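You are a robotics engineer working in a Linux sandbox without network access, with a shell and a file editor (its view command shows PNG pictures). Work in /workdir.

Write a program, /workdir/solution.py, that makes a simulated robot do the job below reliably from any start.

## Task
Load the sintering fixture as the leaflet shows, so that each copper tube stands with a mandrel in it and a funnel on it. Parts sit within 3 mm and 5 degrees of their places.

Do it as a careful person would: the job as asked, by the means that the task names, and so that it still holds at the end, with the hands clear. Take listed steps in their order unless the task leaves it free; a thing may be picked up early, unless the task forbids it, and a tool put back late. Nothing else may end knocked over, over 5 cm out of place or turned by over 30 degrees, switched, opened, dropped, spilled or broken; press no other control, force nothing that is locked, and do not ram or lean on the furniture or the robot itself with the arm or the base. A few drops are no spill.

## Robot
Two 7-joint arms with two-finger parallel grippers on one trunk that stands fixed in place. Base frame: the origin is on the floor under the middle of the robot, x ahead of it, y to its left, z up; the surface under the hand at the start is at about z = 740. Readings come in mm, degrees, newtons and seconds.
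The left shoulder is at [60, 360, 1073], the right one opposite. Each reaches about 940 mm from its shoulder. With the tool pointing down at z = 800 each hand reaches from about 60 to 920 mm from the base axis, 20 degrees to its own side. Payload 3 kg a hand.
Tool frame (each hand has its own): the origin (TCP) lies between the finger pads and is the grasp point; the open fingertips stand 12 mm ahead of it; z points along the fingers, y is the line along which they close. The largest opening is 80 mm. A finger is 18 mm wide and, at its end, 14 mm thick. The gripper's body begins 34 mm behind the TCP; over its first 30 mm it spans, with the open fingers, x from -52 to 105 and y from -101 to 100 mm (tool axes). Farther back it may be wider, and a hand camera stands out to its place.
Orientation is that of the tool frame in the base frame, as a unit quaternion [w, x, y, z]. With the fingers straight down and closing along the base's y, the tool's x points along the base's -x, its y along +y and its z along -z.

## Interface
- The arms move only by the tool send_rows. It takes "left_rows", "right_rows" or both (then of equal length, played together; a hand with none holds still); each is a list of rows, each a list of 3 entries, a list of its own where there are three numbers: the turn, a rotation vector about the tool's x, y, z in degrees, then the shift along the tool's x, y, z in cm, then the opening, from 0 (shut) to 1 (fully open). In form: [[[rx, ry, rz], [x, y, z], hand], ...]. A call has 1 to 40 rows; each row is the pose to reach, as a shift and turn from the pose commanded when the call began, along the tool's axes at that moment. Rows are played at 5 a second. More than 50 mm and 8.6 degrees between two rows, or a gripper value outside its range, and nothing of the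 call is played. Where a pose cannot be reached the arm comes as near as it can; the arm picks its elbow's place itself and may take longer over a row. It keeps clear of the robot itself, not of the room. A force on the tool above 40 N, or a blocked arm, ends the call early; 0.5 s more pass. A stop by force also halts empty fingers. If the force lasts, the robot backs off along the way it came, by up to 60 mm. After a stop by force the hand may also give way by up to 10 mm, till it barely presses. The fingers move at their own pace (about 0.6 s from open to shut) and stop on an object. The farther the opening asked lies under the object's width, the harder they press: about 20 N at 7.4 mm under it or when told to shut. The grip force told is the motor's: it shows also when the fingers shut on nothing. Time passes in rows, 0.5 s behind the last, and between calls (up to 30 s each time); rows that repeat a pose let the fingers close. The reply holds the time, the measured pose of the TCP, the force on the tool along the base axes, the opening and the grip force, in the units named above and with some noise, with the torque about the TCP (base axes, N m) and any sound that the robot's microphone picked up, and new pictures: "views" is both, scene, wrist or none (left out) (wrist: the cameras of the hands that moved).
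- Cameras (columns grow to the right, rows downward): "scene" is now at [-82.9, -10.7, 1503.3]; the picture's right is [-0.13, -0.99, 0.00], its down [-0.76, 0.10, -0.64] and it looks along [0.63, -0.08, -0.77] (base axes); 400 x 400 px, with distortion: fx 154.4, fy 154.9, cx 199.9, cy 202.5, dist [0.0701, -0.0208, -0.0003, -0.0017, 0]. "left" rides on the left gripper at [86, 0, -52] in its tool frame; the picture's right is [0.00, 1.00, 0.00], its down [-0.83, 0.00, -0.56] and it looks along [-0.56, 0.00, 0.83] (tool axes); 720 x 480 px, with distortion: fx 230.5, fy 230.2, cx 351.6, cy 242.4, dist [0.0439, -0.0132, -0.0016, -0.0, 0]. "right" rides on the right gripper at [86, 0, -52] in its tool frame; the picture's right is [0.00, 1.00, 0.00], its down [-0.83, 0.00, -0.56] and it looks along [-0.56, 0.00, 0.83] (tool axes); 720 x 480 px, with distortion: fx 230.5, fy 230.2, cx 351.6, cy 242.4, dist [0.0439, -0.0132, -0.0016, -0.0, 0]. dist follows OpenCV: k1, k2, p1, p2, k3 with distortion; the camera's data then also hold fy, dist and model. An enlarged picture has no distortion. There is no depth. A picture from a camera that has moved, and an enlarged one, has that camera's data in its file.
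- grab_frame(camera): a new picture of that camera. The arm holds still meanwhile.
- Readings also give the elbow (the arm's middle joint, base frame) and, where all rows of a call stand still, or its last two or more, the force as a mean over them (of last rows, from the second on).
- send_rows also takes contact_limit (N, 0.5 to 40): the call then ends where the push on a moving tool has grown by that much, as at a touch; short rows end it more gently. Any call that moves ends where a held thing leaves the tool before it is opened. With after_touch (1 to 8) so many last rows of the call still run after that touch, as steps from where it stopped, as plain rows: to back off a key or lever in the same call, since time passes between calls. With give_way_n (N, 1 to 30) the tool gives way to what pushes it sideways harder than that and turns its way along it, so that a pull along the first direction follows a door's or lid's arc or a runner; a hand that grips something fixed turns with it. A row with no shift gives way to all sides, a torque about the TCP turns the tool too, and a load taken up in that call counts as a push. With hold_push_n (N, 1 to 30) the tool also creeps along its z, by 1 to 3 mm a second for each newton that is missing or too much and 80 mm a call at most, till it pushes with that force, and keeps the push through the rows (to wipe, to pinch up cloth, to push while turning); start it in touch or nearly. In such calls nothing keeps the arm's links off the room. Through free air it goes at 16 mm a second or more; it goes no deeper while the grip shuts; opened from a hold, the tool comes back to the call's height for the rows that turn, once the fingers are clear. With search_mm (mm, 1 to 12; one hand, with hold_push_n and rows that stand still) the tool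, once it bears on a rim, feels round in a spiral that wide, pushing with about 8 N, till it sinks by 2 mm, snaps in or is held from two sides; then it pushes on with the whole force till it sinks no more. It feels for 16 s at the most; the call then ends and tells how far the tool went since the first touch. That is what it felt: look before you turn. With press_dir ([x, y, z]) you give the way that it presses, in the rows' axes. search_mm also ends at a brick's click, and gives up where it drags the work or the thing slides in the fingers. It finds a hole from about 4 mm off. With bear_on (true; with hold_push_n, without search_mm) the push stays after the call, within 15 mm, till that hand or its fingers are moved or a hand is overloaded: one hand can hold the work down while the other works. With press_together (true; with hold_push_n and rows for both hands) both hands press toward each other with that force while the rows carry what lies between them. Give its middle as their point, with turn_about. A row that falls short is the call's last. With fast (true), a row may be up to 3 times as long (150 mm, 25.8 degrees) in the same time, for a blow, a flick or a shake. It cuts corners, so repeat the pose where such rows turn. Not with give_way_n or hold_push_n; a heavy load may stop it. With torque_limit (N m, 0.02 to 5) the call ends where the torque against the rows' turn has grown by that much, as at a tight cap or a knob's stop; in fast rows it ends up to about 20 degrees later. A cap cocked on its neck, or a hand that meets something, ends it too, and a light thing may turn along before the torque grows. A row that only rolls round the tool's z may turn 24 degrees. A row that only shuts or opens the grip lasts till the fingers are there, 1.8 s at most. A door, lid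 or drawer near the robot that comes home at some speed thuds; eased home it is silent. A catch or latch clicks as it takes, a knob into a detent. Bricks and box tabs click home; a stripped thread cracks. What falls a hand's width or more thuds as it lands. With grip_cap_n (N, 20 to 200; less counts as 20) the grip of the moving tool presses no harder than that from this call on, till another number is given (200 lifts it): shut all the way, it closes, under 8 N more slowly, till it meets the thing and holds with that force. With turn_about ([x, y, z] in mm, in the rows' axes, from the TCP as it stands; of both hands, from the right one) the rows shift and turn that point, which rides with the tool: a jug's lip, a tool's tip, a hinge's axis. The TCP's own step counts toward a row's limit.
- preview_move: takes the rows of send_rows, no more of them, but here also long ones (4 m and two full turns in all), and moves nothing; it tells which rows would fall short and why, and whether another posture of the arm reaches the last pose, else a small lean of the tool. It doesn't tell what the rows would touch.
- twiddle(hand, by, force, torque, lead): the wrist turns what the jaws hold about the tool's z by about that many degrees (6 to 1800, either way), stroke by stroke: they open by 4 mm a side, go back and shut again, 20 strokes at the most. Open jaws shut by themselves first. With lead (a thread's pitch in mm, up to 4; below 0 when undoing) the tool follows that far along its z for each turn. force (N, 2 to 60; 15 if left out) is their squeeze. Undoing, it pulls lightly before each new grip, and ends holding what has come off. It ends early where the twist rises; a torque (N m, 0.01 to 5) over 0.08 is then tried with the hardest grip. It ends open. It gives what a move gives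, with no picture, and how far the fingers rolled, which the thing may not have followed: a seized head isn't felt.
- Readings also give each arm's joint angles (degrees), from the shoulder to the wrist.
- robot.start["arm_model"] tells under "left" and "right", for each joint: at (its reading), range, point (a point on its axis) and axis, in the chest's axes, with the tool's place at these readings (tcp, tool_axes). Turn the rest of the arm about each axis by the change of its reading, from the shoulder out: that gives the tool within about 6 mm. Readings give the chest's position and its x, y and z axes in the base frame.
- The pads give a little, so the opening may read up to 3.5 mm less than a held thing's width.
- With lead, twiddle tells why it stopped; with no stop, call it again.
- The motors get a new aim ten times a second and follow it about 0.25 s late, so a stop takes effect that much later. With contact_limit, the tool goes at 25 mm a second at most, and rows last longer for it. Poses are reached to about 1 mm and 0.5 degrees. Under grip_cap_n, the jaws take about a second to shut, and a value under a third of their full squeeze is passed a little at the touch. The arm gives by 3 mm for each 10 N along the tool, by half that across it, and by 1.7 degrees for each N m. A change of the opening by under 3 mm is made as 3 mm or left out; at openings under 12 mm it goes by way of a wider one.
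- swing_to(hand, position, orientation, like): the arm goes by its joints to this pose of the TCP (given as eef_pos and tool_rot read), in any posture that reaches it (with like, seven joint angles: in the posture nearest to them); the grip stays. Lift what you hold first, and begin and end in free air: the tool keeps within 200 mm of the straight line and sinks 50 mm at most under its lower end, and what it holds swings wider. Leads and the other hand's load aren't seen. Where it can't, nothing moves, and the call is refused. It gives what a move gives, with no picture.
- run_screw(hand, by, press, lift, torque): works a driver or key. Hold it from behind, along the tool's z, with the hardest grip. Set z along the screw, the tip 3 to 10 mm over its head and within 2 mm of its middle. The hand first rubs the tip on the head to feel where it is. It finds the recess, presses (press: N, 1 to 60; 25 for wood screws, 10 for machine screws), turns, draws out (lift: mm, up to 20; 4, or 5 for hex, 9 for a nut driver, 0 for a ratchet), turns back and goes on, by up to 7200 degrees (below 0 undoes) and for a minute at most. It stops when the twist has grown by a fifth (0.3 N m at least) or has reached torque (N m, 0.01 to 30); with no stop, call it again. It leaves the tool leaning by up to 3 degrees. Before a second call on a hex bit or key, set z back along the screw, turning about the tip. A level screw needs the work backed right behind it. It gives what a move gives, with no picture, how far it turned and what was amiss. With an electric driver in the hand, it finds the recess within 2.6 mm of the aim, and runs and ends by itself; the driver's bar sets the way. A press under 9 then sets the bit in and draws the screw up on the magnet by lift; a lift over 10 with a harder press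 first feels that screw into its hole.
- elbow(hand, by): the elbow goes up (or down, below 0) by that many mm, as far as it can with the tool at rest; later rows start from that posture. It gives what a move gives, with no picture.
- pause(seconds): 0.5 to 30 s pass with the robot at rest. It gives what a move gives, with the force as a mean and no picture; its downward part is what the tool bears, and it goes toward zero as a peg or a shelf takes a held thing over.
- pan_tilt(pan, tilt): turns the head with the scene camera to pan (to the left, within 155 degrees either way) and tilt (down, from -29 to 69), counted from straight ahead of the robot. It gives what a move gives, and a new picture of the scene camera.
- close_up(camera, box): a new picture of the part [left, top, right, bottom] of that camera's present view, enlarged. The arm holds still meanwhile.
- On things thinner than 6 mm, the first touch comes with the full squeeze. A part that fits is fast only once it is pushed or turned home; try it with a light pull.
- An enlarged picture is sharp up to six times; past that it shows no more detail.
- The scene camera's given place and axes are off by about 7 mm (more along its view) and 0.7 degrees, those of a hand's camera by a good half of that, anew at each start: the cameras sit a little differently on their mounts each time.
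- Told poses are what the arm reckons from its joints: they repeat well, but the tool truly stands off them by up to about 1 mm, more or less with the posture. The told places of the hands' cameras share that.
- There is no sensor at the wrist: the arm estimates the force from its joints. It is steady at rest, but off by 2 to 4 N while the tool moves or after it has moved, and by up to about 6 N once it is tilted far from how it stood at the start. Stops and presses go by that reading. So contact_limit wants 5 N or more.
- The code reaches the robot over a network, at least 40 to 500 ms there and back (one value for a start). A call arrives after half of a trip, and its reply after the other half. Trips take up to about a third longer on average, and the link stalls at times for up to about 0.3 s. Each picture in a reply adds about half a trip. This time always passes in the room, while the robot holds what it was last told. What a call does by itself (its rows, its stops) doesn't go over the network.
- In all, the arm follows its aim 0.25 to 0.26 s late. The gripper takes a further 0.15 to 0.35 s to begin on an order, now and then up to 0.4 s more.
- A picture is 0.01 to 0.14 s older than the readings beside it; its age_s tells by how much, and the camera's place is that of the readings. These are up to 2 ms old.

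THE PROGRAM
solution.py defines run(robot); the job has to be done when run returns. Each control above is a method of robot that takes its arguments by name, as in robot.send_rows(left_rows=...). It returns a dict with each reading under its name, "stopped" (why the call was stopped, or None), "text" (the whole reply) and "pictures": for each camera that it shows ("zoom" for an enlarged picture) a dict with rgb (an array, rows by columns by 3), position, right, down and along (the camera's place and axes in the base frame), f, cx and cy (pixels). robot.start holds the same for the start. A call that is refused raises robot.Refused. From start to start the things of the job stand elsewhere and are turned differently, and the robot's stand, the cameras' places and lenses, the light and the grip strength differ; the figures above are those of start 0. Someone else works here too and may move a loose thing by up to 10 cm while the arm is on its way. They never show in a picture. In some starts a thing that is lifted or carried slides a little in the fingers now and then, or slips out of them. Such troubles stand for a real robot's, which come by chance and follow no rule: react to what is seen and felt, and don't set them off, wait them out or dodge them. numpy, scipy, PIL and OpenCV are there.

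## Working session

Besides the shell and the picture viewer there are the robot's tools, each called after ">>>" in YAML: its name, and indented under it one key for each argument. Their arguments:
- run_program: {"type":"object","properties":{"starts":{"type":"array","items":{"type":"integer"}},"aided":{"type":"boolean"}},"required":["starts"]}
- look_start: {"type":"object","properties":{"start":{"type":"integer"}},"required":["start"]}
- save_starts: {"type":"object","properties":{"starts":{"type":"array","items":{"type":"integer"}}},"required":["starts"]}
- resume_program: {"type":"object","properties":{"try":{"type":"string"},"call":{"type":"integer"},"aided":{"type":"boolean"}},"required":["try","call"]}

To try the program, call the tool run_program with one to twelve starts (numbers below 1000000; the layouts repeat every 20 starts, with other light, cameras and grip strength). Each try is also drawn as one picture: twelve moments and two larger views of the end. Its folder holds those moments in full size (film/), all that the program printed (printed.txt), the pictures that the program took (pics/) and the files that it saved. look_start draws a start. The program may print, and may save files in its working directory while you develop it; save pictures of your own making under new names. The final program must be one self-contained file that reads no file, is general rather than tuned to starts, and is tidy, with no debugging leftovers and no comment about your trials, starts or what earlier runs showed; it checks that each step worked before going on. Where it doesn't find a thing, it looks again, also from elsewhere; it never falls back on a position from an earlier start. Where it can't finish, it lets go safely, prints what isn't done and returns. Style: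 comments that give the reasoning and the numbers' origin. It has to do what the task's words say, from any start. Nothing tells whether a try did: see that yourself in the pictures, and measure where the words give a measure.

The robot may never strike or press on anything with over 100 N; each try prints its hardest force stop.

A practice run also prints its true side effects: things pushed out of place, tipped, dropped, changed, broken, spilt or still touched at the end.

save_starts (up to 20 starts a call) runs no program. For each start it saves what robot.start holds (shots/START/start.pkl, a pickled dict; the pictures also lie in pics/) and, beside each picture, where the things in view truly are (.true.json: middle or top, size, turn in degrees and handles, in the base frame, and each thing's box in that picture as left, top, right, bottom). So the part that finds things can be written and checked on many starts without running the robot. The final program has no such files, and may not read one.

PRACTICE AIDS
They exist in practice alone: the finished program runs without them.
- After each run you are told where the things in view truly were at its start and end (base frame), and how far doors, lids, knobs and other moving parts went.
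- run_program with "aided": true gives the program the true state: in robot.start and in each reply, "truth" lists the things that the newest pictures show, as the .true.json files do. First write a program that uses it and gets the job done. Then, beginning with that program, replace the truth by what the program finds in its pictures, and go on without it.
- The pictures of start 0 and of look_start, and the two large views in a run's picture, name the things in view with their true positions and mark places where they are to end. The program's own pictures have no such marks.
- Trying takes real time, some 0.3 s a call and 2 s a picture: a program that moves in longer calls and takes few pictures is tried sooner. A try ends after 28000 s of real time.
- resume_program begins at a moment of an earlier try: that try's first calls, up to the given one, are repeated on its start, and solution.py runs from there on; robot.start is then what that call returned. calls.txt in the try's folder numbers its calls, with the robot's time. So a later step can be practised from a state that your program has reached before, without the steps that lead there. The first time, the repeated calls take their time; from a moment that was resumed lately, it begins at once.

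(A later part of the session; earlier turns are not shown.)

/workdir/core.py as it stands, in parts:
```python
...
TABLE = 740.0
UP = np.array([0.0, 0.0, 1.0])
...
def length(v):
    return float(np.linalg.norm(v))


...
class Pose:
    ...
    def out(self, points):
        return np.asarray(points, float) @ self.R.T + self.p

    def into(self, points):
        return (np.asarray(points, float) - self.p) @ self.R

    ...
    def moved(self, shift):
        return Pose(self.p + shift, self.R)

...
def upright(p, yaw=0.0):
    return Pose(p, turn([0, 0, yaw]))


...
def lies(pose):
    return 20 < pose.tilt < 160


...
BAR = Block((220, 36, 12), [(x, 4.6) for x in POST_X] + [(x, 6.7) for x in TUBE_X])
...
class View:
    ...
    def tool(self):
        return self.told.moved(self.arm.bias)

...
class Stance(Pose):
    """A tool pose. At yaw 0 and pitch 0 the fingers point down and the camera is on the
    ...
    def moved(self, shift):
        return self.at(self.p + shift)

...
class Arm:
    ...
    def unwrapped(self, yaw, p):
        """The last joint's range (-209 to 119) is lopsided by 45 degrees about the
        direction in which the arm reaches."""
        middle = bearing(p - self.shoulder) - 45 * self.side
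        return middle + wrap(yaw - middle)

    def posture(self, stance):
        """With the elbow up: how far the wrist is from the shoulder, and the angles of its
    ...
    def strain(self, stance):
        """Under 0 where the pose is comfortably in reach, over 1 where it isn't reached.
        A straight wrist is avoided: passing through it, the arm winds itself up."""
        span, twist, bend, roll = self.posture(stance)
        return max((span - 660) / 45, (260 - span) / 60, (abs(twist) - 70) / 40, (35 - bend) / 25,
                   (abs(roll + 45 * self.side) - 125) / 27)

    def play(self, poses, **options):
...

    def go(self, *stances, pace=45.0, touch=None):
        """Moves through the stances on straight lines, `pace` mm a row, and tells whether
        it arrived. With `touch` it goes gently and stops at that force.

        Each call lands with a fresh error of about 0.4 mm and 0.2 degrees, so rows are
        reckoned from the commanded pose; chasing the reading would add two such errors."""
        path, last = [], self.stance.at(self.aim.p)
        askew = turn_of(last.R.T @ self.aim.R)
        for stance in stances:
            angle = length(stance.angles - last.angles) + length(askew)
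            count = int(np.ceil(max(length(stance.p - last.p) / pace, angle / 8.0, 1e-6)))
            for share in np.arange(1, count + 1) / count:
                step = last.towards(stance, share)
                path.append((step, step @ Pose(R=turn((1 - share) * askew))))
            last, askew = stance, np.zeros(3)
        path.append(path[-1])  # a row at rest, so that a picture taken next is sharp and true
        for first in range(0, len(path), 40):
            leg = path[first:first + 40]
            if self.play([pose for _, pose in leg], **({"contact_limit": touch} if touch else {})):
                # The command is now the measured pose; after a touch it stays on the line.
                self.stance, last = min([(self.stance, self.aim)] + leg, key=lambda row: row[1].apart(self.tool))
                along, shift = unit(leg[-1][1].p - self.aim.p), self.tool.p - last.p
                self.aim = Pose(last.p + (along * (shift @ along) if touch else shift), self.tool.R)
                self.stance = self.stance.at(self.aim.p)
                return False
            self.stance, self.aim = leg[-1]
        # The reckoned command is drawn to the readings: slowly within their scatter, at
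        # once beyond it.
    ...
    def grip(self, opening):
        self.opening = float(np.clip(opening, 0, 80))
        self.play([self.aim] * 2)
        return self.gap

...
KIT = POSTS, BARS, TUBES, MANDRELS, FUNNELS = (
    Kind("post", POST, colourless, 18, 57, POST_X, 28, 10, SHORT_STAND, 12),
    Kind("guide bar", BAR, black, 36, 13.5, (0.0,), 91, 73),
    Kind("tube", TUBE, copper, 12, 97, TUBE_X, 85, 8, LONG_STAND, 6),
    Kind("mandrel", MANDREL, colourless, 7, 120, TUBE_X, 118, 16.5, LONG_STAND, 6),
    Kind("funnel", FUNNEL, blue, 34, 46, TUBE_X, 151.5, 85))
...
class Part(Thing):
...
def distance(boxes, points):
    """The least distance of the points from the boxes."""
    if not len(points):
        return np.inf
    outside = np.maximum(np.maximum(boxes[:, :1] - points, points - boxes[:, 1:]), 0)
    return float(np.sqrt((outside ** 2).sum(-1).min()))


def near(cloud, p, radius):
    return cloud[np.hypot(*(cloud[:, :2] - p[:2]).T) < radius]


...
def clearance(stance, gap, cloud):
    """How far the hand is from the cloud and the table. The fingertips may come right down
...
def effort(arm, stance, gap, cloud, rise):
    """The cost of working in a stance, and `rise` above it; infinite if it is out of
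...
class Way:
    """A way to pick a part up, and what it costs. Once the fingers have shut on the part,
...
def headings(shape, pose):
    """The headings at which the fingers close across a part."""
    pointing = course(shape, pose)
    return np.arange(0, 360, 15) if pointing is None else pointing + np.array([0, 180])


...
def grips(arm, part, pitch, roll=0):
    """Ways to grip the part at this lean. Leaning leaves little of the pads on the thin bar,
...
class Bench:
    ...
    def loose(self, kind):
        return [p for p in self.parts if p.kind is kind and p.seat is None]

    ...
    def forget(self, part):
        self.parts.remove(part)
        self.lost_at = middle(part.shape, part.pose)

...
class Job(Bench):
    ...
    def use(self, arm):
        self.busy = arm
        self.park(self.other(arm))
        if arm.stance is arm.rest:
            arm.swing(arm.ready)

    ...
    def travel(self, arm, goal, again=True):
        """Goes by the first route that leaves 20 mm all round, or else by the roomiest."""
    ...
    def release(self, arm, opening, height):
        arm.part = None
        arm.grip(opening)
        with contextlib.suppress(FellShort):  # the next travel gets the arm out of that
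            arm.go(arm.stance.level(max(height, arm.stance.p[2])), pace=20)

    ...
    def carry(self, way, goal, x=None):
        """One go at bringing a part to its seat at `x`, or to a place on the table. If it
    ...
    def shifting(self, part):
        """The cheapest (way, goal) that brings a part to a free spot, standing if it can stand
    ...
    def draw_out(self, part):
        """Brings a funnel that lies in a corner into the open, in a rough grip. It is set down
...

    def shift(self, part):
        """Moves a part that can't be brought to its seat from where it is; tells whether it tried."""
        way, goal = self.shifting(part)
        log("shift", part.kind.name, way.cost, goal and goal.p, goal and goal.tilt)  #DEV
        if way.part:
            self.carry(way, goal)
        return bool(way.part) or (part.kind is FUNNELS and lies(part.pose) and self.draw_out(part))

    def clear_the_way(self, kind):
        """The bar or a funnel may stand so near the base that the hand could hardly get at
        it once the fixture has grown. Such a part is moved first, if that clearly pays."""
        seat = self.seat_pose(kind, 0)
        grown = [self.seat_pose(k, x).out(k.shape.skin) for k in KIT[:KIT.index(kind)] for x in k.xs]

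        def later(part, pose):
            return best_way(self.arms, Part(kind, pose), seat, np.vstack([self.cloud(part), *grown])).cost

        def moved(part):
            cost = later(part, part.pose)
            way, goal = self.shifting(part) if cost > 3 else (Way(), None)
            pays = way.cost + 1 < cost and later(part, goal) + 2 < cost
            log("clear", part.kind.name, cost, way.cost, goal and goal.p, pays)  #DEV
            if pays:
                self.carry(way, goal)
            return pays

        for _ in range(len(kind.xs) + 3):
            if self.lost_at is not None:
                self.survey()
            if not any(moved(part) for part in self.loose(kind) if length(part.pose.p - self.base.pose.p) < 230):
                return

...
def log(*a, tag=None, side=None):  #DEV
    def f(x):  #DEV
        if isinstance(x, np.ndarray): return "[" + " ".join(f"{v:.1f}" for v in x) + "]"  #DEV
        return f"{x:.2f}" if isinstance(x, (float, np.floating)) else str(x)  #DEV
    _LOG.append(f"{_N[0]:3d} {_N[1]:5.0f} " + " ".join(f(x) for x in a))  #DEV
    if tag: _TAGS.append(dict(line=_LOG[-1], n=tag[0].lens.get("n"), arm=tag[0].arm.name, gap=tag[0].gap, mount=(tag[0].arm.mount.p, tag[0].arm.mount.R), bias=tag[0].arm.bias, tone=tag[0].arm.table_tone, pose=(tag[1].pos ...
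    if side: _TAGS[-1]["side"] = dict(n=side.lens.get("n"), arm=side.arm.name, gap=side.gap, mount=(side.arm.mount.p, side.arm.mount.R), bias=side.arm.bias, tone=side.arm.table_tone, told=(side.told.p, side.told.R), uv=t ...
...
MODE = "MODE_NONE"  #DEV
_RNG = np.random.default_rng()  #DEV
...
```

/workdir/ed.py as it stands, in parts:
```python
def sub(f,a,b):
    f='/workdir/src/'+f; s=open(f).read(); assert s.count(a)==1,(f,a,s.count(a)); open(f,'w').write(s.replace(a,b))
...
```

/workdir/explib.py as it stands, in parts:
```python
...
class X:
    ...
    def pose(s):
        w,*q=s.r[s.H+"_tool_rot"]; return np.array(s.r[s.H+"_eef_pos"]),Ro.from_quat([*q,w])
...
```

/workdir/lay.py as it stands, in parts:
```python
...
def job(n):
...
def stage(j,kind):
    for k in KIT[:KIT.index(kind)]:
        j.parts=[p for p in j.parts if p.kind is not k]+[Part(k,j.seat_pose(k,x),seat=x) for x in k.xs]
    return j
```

View /workdir/v.png

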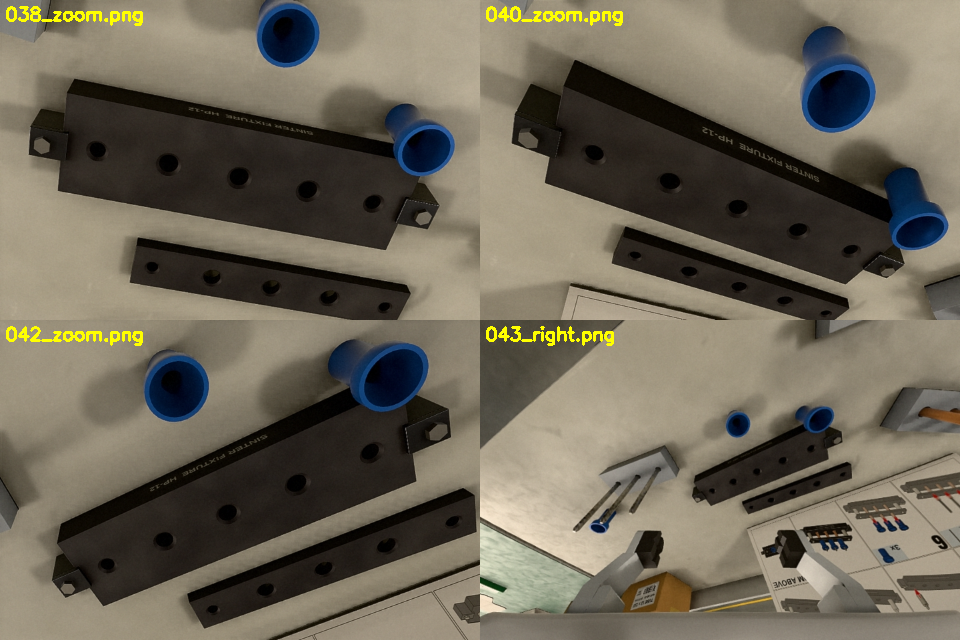

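```bash
cd /workdir && cat >> src/e_plan.py <<'E'


def best_drag(arms, part, cloud):
    """The cheapest (way, shift) that slides the bar sideways to where a grip fits round it.
    The fingertips, 12 mm ahead of the TCP, rest on its top to both sides of the middle hole;
    so the hand's long side runs along the bar, and it needs far less room than to grip."""
    cloud, top, opening = near(cloud, part.pose.p, 400), part.pose.out((BAR.height + 12) * UP), 34
    options = [(Way(), None)]
    for across in (part.pose.R[:, 1], -part.pose.R[:, 1]):
        for shift in np.arange(10, 90, 10)[:, None] * across:
            there = Part(BARS, part.pose.moved(shift))
            if distance(BAR.box[None], there.pose.into(cloud)) < 5:
                break
            then = min(way.cost + effort(arm, way.stance, way.opening, cloud, BARS.rise)
                       for arm in arms for way in grips(arm, there, 0))
            for arm, heading in itertools.product(arms, headings(BAR, part.pose) + 90):
                stance = Stance(top, arm.unwrapped(heading, top))
                cost = sum(effort(arm, s, opening, cloud, BARS.rise) for s in (stance, stance.moved(shift)))
                options.append((Way(cost + then + length(shift) / 100, arm, part, stance, opening=opening), shift))
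    return min(options, key=lambda option: option[0])
E
cat >> src/z_dev.py <<'E'
_clear = Job.clear_the_way  #DEV
_PUSH = [None]  #DEV
def inject_drag(way, shift):  #DEV
    return shift if _PUSH[0] is None else _PUSH[0]  #DEV
def _corner(job, kind):  #DEV
    if "CORNER" in MODE and kind is BARS:  #DEV
        part = job.loose(BARS)[0]; a = part.pose.R[:, 1] * np.sign(part.pose.R[0, 1])  #DEV
        _PUSH[0] = a * _RNG.uniform(26, 42) * (1 if part.pose.p[0] > job.base.pose.p[0] else -1); log("DROP corner", _PUSH[0]); job.drag_out(part); _PUSH[0] = None  #DEV
    _clear(job, kind)  #DEV
Job.clear_the_way = _corner  #DEV
E
python - <<'E'
from ed import sub
sub('d_arm.py','''    def go(self, *stances, pace=45.0, touch=None):
        """Moves through the stances on straight lines, `pace` mm a row, and tells whether
        it arrived. With `touch` it goes gently and stops at that force.
''','''    def go(self, *stances, pace=45.0, touch=None, press=None):
        """Moves through the stances on straight lines, `pace` mm a row, and tells whether it
        arrived. With `touch` it goes gently and stops at that force; with `press` it bears down.
''')
sub('d_arm.py','''        for first in range(0, len(path), 40):
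            leg = path[first:first + 40]
            if self.play([pose for _, pose in leg], **({"contact_limit": touch} if touch else {})):
''','''        options = {"contact_limit": touch} if touch else {"hold_push_n": press} if press else {}
        for first in range(0, len(path), 40):
            leg = path[first:first + 40]
            if self.play([pose for _, pose in leg], **options):
''')
sub('f_job.py','''    def shift(self, part):
''','''    def drag_out(self, part):
        """Slides the bar out of a corner under the fingertips; then it has to be found afresh."""
        way, shift = best_drag(self.arms, part, self.cloud(part))
        log("drag out", way.cost, part.pose.p, part.pose.yaw, shift)  #DEV
        if not way.part:
            return False
        shift = inject_drag(way, shift)  #DEV
        arm = way.arm
        self.use(arm)
        arm.opening = way.opening
        self.travel(arm, way.stance.moved(25 * UP))
        touched = not arm.go(way.stance.moved(-8 * UP), pace=2.5, touch=self.TOUCH)
        log("  touch", touched, arm.tool.p - way.stance.p, arm.force)  #DEV
        if touched and arm.tool.p[2] < way.stance.p[2] + 3:  # it is on the bar, and on nothing higher
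            arm.go(arm.stance.moved(shift), pace=5, press=10)
            log("  dragged", arm.tool.p - way.stance.p, arm.force)  #DEV
        else:
            arm.failed.append(way.stance)
        self.forget(part)
        self.release(arm, way.opening, self.HIGH)
        return True

    def loosen(self, part):
        """The last resort for a part that no exact grip fits round; tells whether it tried."""
        if part.kind is BARS:
            return self.drag_out(part)
        return part.kind is FUNNELS and lies(part.pose) and self.draw_out(part)

    def shift(self, part):
''')
sub('f_job.py','''bool(way.part) or (part.kind is FUNNELS and lies(part.pose) and self.draw_out(part))''','''bool(way.part) or self.loosen(part)''')
sub('f_job.py','''                self.carry(way, goal)
            return pays
''','''                self.carry(way, goal)
            return pays or (cost == way.cost == np.inf and self.loosen(part))
''')
sub('f_job.py','''        for _ in range(len(kind.xs) + 3):
            if self.lost_at''','''        for _ in range(len(kind.xs) + 5):
            if self.lost_at''')
E
sh build.sh CORNER; cat > t43.py <<'E'
import lay,core,time
from core import *
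for posts in (0,1):
  for x,y,yaw in ((784,-3,84),(795,0,90),(800,20,93),(780,-40,100),(716,-20,90)):
    j=lay.stage(lay.job(3),KIT[posts]); p=j.loose(BARS)[0]; p.pose=upright([x,y,TABLE],yaw); t=time.time(); w,s=best_drag(j.arms,p,j.cloud(p)); t=time.time()-t
    r=''
    if w.part: p.pose=p.pose.moved(s); r=(w.arm.name,w.stance.heading.round(),s.round(),round(j.shifting(p)[0].cost,1))
    print(posts,x,y,yaw,round(w.cost,1),r,round(t,1))
E
python t43.py
```

```text
0 784 -3 84 inf  2.3
0 795 0 90 inf  3.0
0 800 20 93 inf  2.8
0 780 -40 100 inf  2.6
0 716 -20 90 6.2 ('right', np.float64(-0.0), array([30., -0., -0.]), np.float64(4.5)) 3.4
1 784 -3 84 inf  2.3
1 795 0 90 inf  3.2
1 800 20 93 inf  2.7
1 780 -40 100 inf  2.6
1 716 -20 90 6.2 ('right', np.float64(-0.0), array([30., -0., -0.]), np.float64(6.0)) 3.3
```

```bash
cd /workdir && cat > t44.py <<'E'
import lay,core
from core import *
j=lay.job(3); p=j.loose(BARS)[0]; p.pose=upright([784,-3,TABLE],84); c=j.cloud(p); top=p.pose.out(24*UP)
print(j.leaflet.pose.p,j.leaflet.pose.yaw)
for arm in j.arms:
  for h in headings(BAR,p.pose)+90:
    for pitch in (0,12,-12,24,-24):
        s=Stance(top,arm.unwrapped(h,top),pitch); print(arm.name,round(s.heading),pitch,round(arm.strain(s),2),round(arm.strain(s.moved(75*UP)),2),round(clearance(s,34,c),1),np.round(arm.posture(s)))
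E
python t44.py
```

```text
[820.6   74.65 740.  ] -87.30500000000002
left -186 0 1.53 1.39 0.0 [ 729.   -0.   70. -159.]
left -186 12 2.43 2.31 0.0 [ 769.   -4.   83. -161.]
left -186 -12 0.77 0.56 0.0 [ 695.    6.   43. -155.]
left -186 24 3.39 3.29 0.0 [ 813.   -8.   95. -162.]
left -186 -24 0.43 0.28 10.8 [ 669.   20.   24. -142.]
left -6 0 1.53 1.39 16.4 [729.   0.  70.  21.]
left -6 12 0.77 0.56 16.6 [695.   6.  43.  25.]
left -6 -12 2.43 2.31 4.3 [769.  -4.  83.  19.]
left -6 24 0.43 0.28 0.0 [669.  20.  24.  38.]
left -6 -24 3.39 3.29 0.0 [813.  -8.  95.  18.]
right 174 0 1.48 1.33 0.0 [726.   0.  70. 148.]
right 174 12 2.28 2.17 0.0 [763.   6.  82. 151.]
right 174 -12 0.79 0.58 0.0 [695.  -9.  45. 141.]
right 174 24 3.16 3.06 0.0 [802.  11.  93. 152.]
right 174 -24 0.3 0.08 10.8 [673. -27.  29. 125.]
right -6 0 1.48 1.33 16.4 [726.  -0.  70. -32.]
right -6 12 0.79 0.58 16.6 [695.  -9.  45. -39.]
right -6 -12 2.28 2.17 4.3 [763.   6.  82. -29.]
right -6 24 0.3 0.08 0.0 [673. -27.  29. -55.]
right -6 -24 3.16 3.06 0.0 [802.  11.  93. -28.]
```

```bash
cd /workdir && ls && cat build.sh && cp final_v2.py solution.py && wc -l src/*.py && diff -r src src_v2e | head -250
```

```text
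an.py
base2.py
base_dev.py
build.sh
cal.pkl
core.py
dev.py
ds.py
ed.py
exp0.py
exp1.py
exp10.py
exp11.py
exp12.py
exp13.py
exp14.py
exp15.py
exp16.py
exp17.py
exp18.py
exp19.py
exp2.py
exp20.py
exp21.py
exp22.py
exp23.py
exp24.py
exp25.py
exp26.py
exp27.py
exp28.py
exp29.py
exp3.py
exp30.py
exp31.py
exp32.py
exp33.py
exp34.py
exp35.py
exp36.py
exp37.py
exp38.py
exp39.py
exp4.py
exp5.py
exp6.py
exp7.py
exp8.py
exp9.py
explib.py
final_v1.py
final_v2.py
fit0.py
fit1.py
fr.py
lay.py
leaflets.json
lg.sh
mc.py
mc2.npy
mc2.py
mc3.npy
mc3.py
mc4.npy
mcp4.npy
o1.txt
o2.txt
off.py
pics
push_variant.txt
q.py
recov.py
replay.py
runs
rv.py
sheet.py
shots
slides.py
slips.py
solution.py
src
src_v1
src_v2a
src_v2b
src_v2c
src_v2d
src_v2e
start0
t1.py
t10.py
t11.py
t12.py
t13.py
t14.py
t15.py
t16.py
t17.py
t18.py
t19.py
t2.py
t20.py
t21.py
t22.py
t23.py
t24.py
t25.py
t26.py
t27.py
t28.py
t29.py
t3.py
t30.py
t31.py
t32.py
t33.py
t34.py
t35.py
t36.py
t4.py
t40.py
t41.py
t42.py
t43.py
t44.py
t5.py
t6.py
t7.py
t8.py
t9.py
v.png
v2.png
x.pkl
#!/bin/sh
cd /workdir; cat src/[a-z]_*.py > core.py
if [ "$1" = final ]; then grep -v '#DEV$' core.py | sed -e :a -e '/^\n*$/{$d;N;ba' -e '}' > solution.py; else sed "s/MODE_NONE/$1/" core.py > solution.py; fi
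python -c "import ast;ast.parse(open('/workdir/solution.py').read())"
   309 src/a_geometry.py
   310 src/b_vision.py
   127 src/c_survey.py
   178 src/d_arm.py
   277 src/e_plan.py
   732 src/f_job.py
   110 src/z_dev.py
  2043 total
diff -r src/d_arm.py src_v2e/d_arm.py
104,106c104,106
<     def go(self, *stances, pace=45.0, touch=None, press=None):
<         """Moves through the stances on straight lines, `pace` mm a row, and tells whether it
<         arrived. With `touch` it goes gently and stops at that force; with `press` it bears down.
---
>     def go(self, *stances, pace=45.0, touch=None):
>         """Moves through the stances on straight lines, `pace` mm a row, and tells whether
>         it arrived. With `touch` it goes gently and stops at that force.
120d119
<         options = {"contact_limit": touch} if touch else {"hold_push_n": press} if press else {}
123c122
<             if self.play([pose for _, pose in leg], **options):
---
>             if self.play([pose for _, pose in leg], **({"contact_limit": touch} if touch else {})):
diff -r src/e_plan.py src_v2e/e_plan.py
258,277d257
< 
< 
< def best_drag(arms, part, cloud):
<     """The cheapest (way, shift) that slides the bar sideways to where a grip fits round it.
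<     The fingertips, 12 mm ahead of the TCP, rest on its top to both sides of the middle hole;
<     so the hand's long side runs along the bar, and it needs far less room than to grip."""
<     cloud, top, opening = near(cloud, part.pose.p, 400), part.pose.out((BAR.height + 12) * UP), 34
<     options = [(Way(), None)]
<     for across in (part.pose.R[:, 1], -part.pose.R[:, 1]):
<         for shift in np.arange(10, 90, 10)[:, None] * across:
<             there = Part(BARS, part.pose.moved(shift))
<             if distance(BAR.box[None], there.pose.into(cloud)) < 5:
<                 break
<             then = min(way.cost + effort(arm, way.stance, way.opening, cloud, BARS.rise)
<                        for arm in arms for way in grips(arm, there, 0))
<             for arm, heading in itertools.product(arms, headings(BAR, part.pose) + 90):
<                 stance = Stance(top, arm.unwrapped(heading, top))
<                 cost = sum(effort(arm, s, opening, cloud, BARS.rise) for s in (stance, stance.moved(shift)))
<                 options.append((Way(cost + then + length(shift) / 100, arm, part, stance, opening=opening), shift))
<     return min(options, key=lambda option: option[0])
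diff -r src/f_job.py src_v2e/f_job.py
601,628d600
<     def drag_out(self, part):
<         """Slides the bar out of a corner under the fingertips; then it has to be found afresh."""
<         way, shift = best_drag(self.arms, part, self.cloud(part))
<         log("drag out", way.cost, part.pose.p, part.pose.yaw, shift)  #DEV
<         if not way.part:
<             return False
<         shift = inject_drag(way, shift)  #DEV
<         arm = way.arm
<         self.use(arm)
<         arm.opening = way.opening
<         self.travel(arm, way.stance.moved(25 * UP))
<         touched = not arm.go(way.stance.moved(-8 * UP), pace=2.5, touch=self.TOUCH)
<         log("  touch", touched, arm.tool.p - way.stance.p, arm.force)  #DEV
<         if touched and arm.tool.p[2] < way.stance.p[2] + 3:  # it is on the bar, and on nothing higher
<             arm.go(arm.stance.moved(shift), pace=5, press=10)
<             log("  dragged", arm.tool.p - way.stance.p, arm.force)  #DEV
<         else:
<             arm.failed.append(way.stance)
<         self.forget(part)
<         self.release(arm, way.opening, self.HIGH)
<         return True
< 
<     def loosen(self, part):
<         """The last resort for a part that no exact grip fits round; tells whether it tried."""
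<         if part.kind is BARS:
<             return self.drag_out(part)
<         return part.kind is FUNNELS and lies(part.pose) and self.draw_out(part)
< 
635c607
<         return bool(way.part) or self.loosen(part)
---
>         return bool(way.part) or (part.kind is FUNNELS and lies(part.pose) and self.draw_out(part))
653c625
<             return pays or (cost == way.cost == np.inf and self.loosen(part))
---
>             return pays
655c627
<         for _ in range(len(kind.xs) + 5):
---
>         for _ in range(len(kind.xs) + 3):
diff -r src/z_dev.py src_v2e/z_dev.py
101,110d100
< _clear = Job.clear_the_way  #DEV
< _PUSH = [None]  #DEV
< def inject_drag(way, shift):  #DEV
<     return shift if _PUSH[0] is None else _PUSH[0]  #DEV
< def _corner(job, kind):  #DEV
<     if "CORNER" in MODE and kind is BARS:  #DEV
<         part = job.loose(BARS)[0]; a = part.pose.R[:, 1] * np.sign(part.pose.R[0, 1])  #DEV
<         _PUSH[0] = a * _RNG.uniform(26, 42) * (1 if part.pose.p[0] > job.base.pose.p[0] else -1); log("DROP corner", _PUSH[0]); job.drag_out(part); _PUSH[0] = None  #DEV
<     _clear(job, kind)  #DEV
< Job.clear_the_way = _corner  #DEV
```

```bash
cd /workdir && cat t43.py t44.py lay.py ed.py lg.sh; cat src/z_dev.py
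```

```text
import lay,core,time
from core import *
for posts in (0,1):
  for x,y,yaw in ((784,-3,84),(795,0,90),(800,20,93),(780,-40,100),(716,-20,90)):
    j=lay.stage(lay.job(3),KIT[posts]); p=j.loose(BARS)[0]; p.pose=upright([x,y,TABLE],yaw); t=time.time(); w,s=best_drag(j.arms,p,j.cloud(p)); t=time.time()-t
    r=''
    if w.part: p.pose=p.pose.moved(s); r=(w.arm.name,w.stance.heading.round(),s.round(),round(j.shifting(p)[0].cost,1))
    print(posts,x,y,yaw,round(w.cost,1),r,round(t,1))
import lay,core
from core import *
j=lay.job(3); p=j.loose(BARS)[0]; p.pose=upright([784,-3,TABLE],84); c=j.cloud(p); top=p.pose.out(24*UP)
print(j.leaflet.pose.p,j.leaflet.pose.yaw)
for arm in j.arms:
  for h in headings(BAR,p.pose)+90:
    for pitch in (0,12,-12,24,-24):
        s=Stance(top,arm.unwrapped(h,top),pitch); print(arm.name,round(s.heading),pitch,round(arm.strain(s),2),round(arm.strain(s.moved(75*UP)),2),round(clearance(s,34,c),1),np.round(arm.posture(s)))
"""A Job filled from a layout's truth."""
import json,glob,replay,core
from core import *
BC={0:(610,-50),1:(710,50),2:(660,-150),3:(660,-50),4:(660,0),5:(710,-100),6:(660,-50),7:(710,50),8:(610,-100),9:(710,-50),10:(560,50),11:(660,0),12:(710,0),13:(710,-50),14:(610,-50),15:(760,-50),16:(660,50),17:(710,0),18:(710,-50),19:(710,0)}
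def job(n):
    j=Job(replay.Robot('019_start31',0)); T={}
    for f in glob.glob(f'/workdir/shots/{n}/pics/*.true.json'):
        for t in json.load(open(f))['things']: T[t['name'],*t['centre']]=t
    j.base.pose=upright([*BC[n],TABLE],90); S={'post stand':POSTS,'tube stand':TUBES,'mandrel stand':MANDRELS}
    for t in T.values():
        P=upright([*t['centre'][:2],TABLE],t['yaw'])
        if t['name'] in S: k=S[t['name']]; j.stands[k].pose=P; j.parts+=[Part(k,P@h,h) for h in k.holes]
        if t['name']=='guide bar': j.parts.append(Part(BARS,P))
        if 'funnel' in t['name']: j.parts.append(Part(FUNNELS,P))
        if 'leaflet' in t['name']:
            y=-90+wrap(t['yaw']+90,90); j.leaflet.pose=upright(P.p-turn([0,0,y])[:,1]*97,y)
    L=json.load(open('/workdir/leaflets.json')).get(str(n))
    if L: j.leaflet.pose=upright([*L[:2],TABLE],L[2])
    return j
def stage(j,kind):
    for k in KIT[:KIT.index(kind)]:
        j.parts=[p for p in j.parts if p.kind is not k]+[Part(k,j.seat_pose(k,x),seat=x) for x in k.xs]
    return j
def sub(f,a,b):
    f='/workdir/src/'+f; s=open(f).read(); assert s.count(a)==1,(f,a,s.count(a)); open(f,'w').write(s.replace(a,b))
def between(f,a,b,new):
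    f='/workdir/src/'+f; s=open(f).read(); assert s.count(a)==1,(f,a,s.count(a)); i=s.index(a); j=s.index(b,i); open(f,'w').write(s[:i]+new+s[j:])
#!/bin/sh
# lg.sh run from to
grep -v "stand?\|loose?\|still?\| cal \|DRIFT\| seat \|  stand \|tube top\|  last" runs/$1/log.txt | awk -v a=${2:-0} -v b=${3:-9999} '$1>=a && $1<=b' | awk '{$2=""; print}' | cut -c1-120

import pickle, os, traceback  #DEV
_LOG, _TAGS, _N = [], [], [0, 0.0]  #DEV
def log(*a, tag=None, side=None):  #DEV
    def f(x):  #DEV
        if isinstance(x, np.ndarray): return "[" + " ".join(f"{v:.1f}" for v in x) + "]"  #DEV
        return f"{x:.2f}" if isinstance(x, (float, np.floating)) else str(x)  #DEV
    _LOG.append(f"{_N[0]:3d} {_N[1]:5.0f} " + " ".join(f(x) for x in a))  #DEV
    if tag: _TAGS.append(dict(line=_LOG[-1], n=tag[0].lens.get("n"), arm=tag[0].arm.name, gap=tag[0].gap, mount=(tag[0].arm.mount.p, tag[0].arm.mount.R), bias=tag[0].arm.bias, tone=tag[0].arm.table_tone, pose=(tag[1].pose.p, tag[1].pose.R), uv=np.vstack([t.uv for t in tag[1].traces])))  #DEV
    if side: _TAGS[-1]["side"] = dict(n=side.lens.get("n"), arm=side.arm.name, gap=side.gap, mount=(side.arm.mount.p, side.arm.mount.R), bias=side.arm.bias, tone=side.arm.table_tone, told=(side.told.p, side.told.R), uv=tag[1].traces[-1].uv); _TAGS[-1]["uv"] = tag[1].traces[1].uv  #DEV
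class _Rec:  #DEV
    def __init__(s, r): s.r, s.start, s.Refused, s.calls = r, r.start, r.Refused, []  #DEV
    def __getattr__(s, name):  #DEV
        def call(**k):  #DEV
            rep = getattr(s.r, name)(**k); _N[0] += 1; _N[1] = rep.get("clock", _N[1])  #DEV
            for p in (rep.get("pictures") or {}).values(): p["n"] = _N[0]  #DEV
            s.calls.append((name, k, {**rep, "pictures": {c: {a: b for a, b in p.items() if a != "rgb"} for c, p in (rep.get("pictures") or {}).items()}}))  #DEV
            return rep  #DEV
        return call  #DEV
_run = run  #DEV
def run(robot):  #DEV
    rec = _Rec(robot)  #DEV
    try: _run(rec)  #DEV
    except Exception: print(traceback.format_exc()[-900:])  #DEV
    open("log.txt", "w").write("\n".join(_LOG) + "\n"); pickle.dump((rec.start, rec.calls, _TAGS), open("rec.pkl", "wb"))  #DEV
MODE = "MODE_NONE"  #DEV
_RNG = np.random.default_rng()  #DEV
def inject_grip(arm, part):  #DEV
    if "SLIDE" not in MODE or "PIN" in MODE and part.kind is not POSTS: return lambda g: g  #DEV
    most = {POSTS: 13, BARS: 5, TUBES: 20, MANDRELS: 21, FUNNELS: 10}[part.kind]  #DEV
    up, swing = _RNG.uniform(20, 28) if "PIN" in MODE and part.kind is POSTS else _RNG.uniform(0.15, 1) * most, _RNG.choice([0, 0, 1]) * _RNG.uniform(-6, 6)  #DEV
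    before = arm.stance  #DEV
    after = Stance(before.p + up * UP, before.heading, before.pitch + swing); arm.go(after, pace=8)  #DEV
    def off(g):  #DEV
        arm.gap = 18 if "PIN" in MODE else arm.gap; log("  inject", up, swing, g.p, turn_of(g.R)); return squared(before.inverse() @ after @ g)  #DEV
    return off  #DEV
_DROPPED = set()  #DEV
def inject_drop(job, arm, part, goal):  #DEV
    if "DROP" not in MODE or part.kind.name[0] not in MODE or (part.kind in _DROPPED and not (part.kind is FUNNELS and part.pose.tilt < 20 and len(job.empty_seats(FUNNELS)) == 1 and 1 not in _DROPPED and not _DROPPED.add(1))) or (part.kind is FUNNELS and goal.p[2] < 800) or (part.kind.stand and _RNG.random() < 0.4 and job.waiting(part.kind)): return  #DEV
    _DROPPED.add(part.kind); s = arm.stance; cloud = job.cloud()  #DEV
    if not part.kind.stand:  #DEV
        with contextlib.suppress(FellShort): arm.go(Stance(s.p + 10 * UP, s.heading + _RNG.uniform(-10, 10), s.pitch + _RNG.choice([-1, 1]) * (_RNG.uniform(20, 45) if part.kind is FUNNELS else 8)))  #DEV
    elif "EDGE" in MODE: arm.go(Stance(s.p + 6 * circle(12)[_RNG.integers(12)], s.heading, s.pitch + _RNG.uniform(-6, 6)))  #DEV
    else:  #DEV
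        for _ in range(300):  #DEV
            p = s.p + np.r_[_RNG.normal(0, 120, 2), 0]; p[2] = TABLE + part.kind.hold * 0.85 + 12  #DEV
            t = Stance(p, arm.unwrapped(_RNG.uniform(-180, 180), p), _RNG.choice([-32, 32])); c = middle(part.shape, t @ part.grip)  #DEV
            if effort(arm, t, 50, cloud, 100) < 4 and job.vacant(c - [80, 0, 0]) and not len(near(cloud, c, 75)): break  #DEV
        job.travel(arm, t)  #DEV
    log("DROP", part.kind.name, arm.tool.p, arm.tool.p - s.p); arm.grip(part.kind.width + 12); raise Slipped  #DEV
_survey = Job.survey  #DEV
def _inv(job, fallen=True):  #DEV
    _survey(job, fallen); L = [p for p in job.loose(FUNNELS) if lies(p.pose)]  #DEV
    if "INV" not in MODE or not L or 2 in _DROPPED: return  #DEV
    part = L[0]; cloud = job.cloud(part); opts = []  #DEV
    for arm in job.arms:  #DEV
        for w in grips(arm, part, 24):  #DEV
            g = squared(w.stance.inverse() @ part.pose); c = effort(arm, w.stance, 48, cloud, 75)  #DEV
            for spot in job.free_spots(part, 55)[:4]:  #DEV
                for h in range(0, 360, 45):  #DEV
                    t = Stance(spot.p, arm.unwrapped(h, spot.p), -50); t = t.moved((TABLE + 1 - (t @ g).out(FUNNEL.skin)[:, 2].min()) * UP)  #DEV
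                    if (t @ g).tilt > 140: opts.append((c + effort(arm, t, 48, cloud, 75), w, t))  #DEV
    c, w, t = min(opts, key=lambda o: o[0]); log("DROP invert", c)  #DEV
    if c < np.inf and job.pick(w):  #DEV
        _DROPPED.add(2); job.travel(w.arm, t.moved(50 * UP)); w.arm.go(t, pace=3, touch=7); job.release(w.arm, 48, 930); job.lost_at = t.p; _survey(job)  #DEV
Job.survey = _inv  #DEV
_WALL = [False]  #DEV
def inject_rough(job, part, cloud, way):  #DEV
    if not _WALL[0]: return way  #DEV
    ways = [w for w in rough_grips(job.arms, part, cloud) if w.cost < 6]; return ways[_RNG.integers(len(ways))] if ways else way  #DEV
def _pickable(job, q, cloud):  #DEV
    around = near(cloud, q.pose.p, 330)  #DEV
    return any(effort(a, w.stance, w.opening, around, 75) < np.inf for p in (0, 12, -12, 24, -24, 36, -36, 48, -48) for a in job.arms for w in grips(a, q, p))  #DEV
def inject_wall(job, way, cloud, stance):  #DEV
    if not _WALL[0]: return stance  #DEV
    from scipy.spatial import cKDTree  #DEV
    low = cloud[(cloud[:, 2] < TABLE + 45) & (cloud[:, 0] < job.base.pose.p[0] + 60)]; T = cKDTree(low); g = way.stance.inverse() @ way.part.pose  #DEV
    for _ in range(4000):  #DEV
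        p = low[_RNG.integers(len(low))] + _RNG.normal(0, 25, 3); p[2] = way.stance.p[2]  #DEV
        t = Stance(p, way.arm.unwrapped(_RNG.uniform(-180, 180), p), *way.stance.angles[1:]); q = Part(FUNNELS, t @ g)  #DEV
        if job.vacant(middle(FUNNEL, q.pose)) and 5 < T.query(q.skin)[0].min() < 9 and effort(way.arm, t, way.opening, cloud, 75) < 6 and not _pickable(job, q, cloud):  #DEV
            log("DROP wall", middle(FUNNEL, q.pose), course(FUNNEL, q.pose)); return t  #DEV
    return stance  #DEV
_install = Job.install  #DEV
def _rough(job, kind):  #DEV
    if "ROUGH" in MODE and kind is FUNNELS and len(job.empty_seats(kind)) == 3:  #DEV
        for _ in range(14):  #DEV
            if job.lost_at is not None: job.survey()  #DEV
            L = [p for p in job.loose(FUNNELS) if lies(p.pose)]  #DEV
            if not L:  #DEV
                part = min(job.loose(FUNNELS), key=lambda p: p.pose.p[0]); _DROPPED.clear(); seat = job.seat_pose(FUNNELS, 0)  #DEV
                way = best_way(job.arms, part, seat, job.cloud(part))  #DEV
                if job.pick(way):  #DEV
                    s = way.arm.stance; way.arm.go(Stance(s.p - 25 * UP, s.heading, 24 if s.pitch < 10 else -24)); job.release(way.arm, 48, 930); job.lost_at = s.p  #DEV
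                continue  #DEV
            _WALL[0] = _pickable(job, L[0], job.cloud(L[0])); log("DROP pickable", _WALL[0])  #DEV
            if not job.draw_out(L[0]): break  #DEV
        _WALL[0] = False  #DEV
    _install(job, kind)  #DEV
Job.install = _rough  #DEV
_clear = Job.clear_the_way  #DEV
_PUSH = [None]  #DEV
def inject_drag(way, shift):  #DEV
    return shift if _PUSH[0] is None else _PUSH[0]  #DEV
def _corner(job, kind):  #DEV
    if "CORNER" in MODE and kind is BARS:  #DEV
        part = job.loose(BARS)[0]; a = part.pose.R[:, 1] * np.sign(part.pose.R[0, 1])  #DEV
        _PUSH[0] = a * _RNG.uniform(26, 42) * (1 if part.pose.p[0] > job.base.pose.p[0] else -1); log("DROP corner", _PUSH[0]); job.drag_out(part); _PUSH[0] = None  #DEV
    _clear(job, kind)  #DEV
Job.clear_the_way = _corner  #DEV
```

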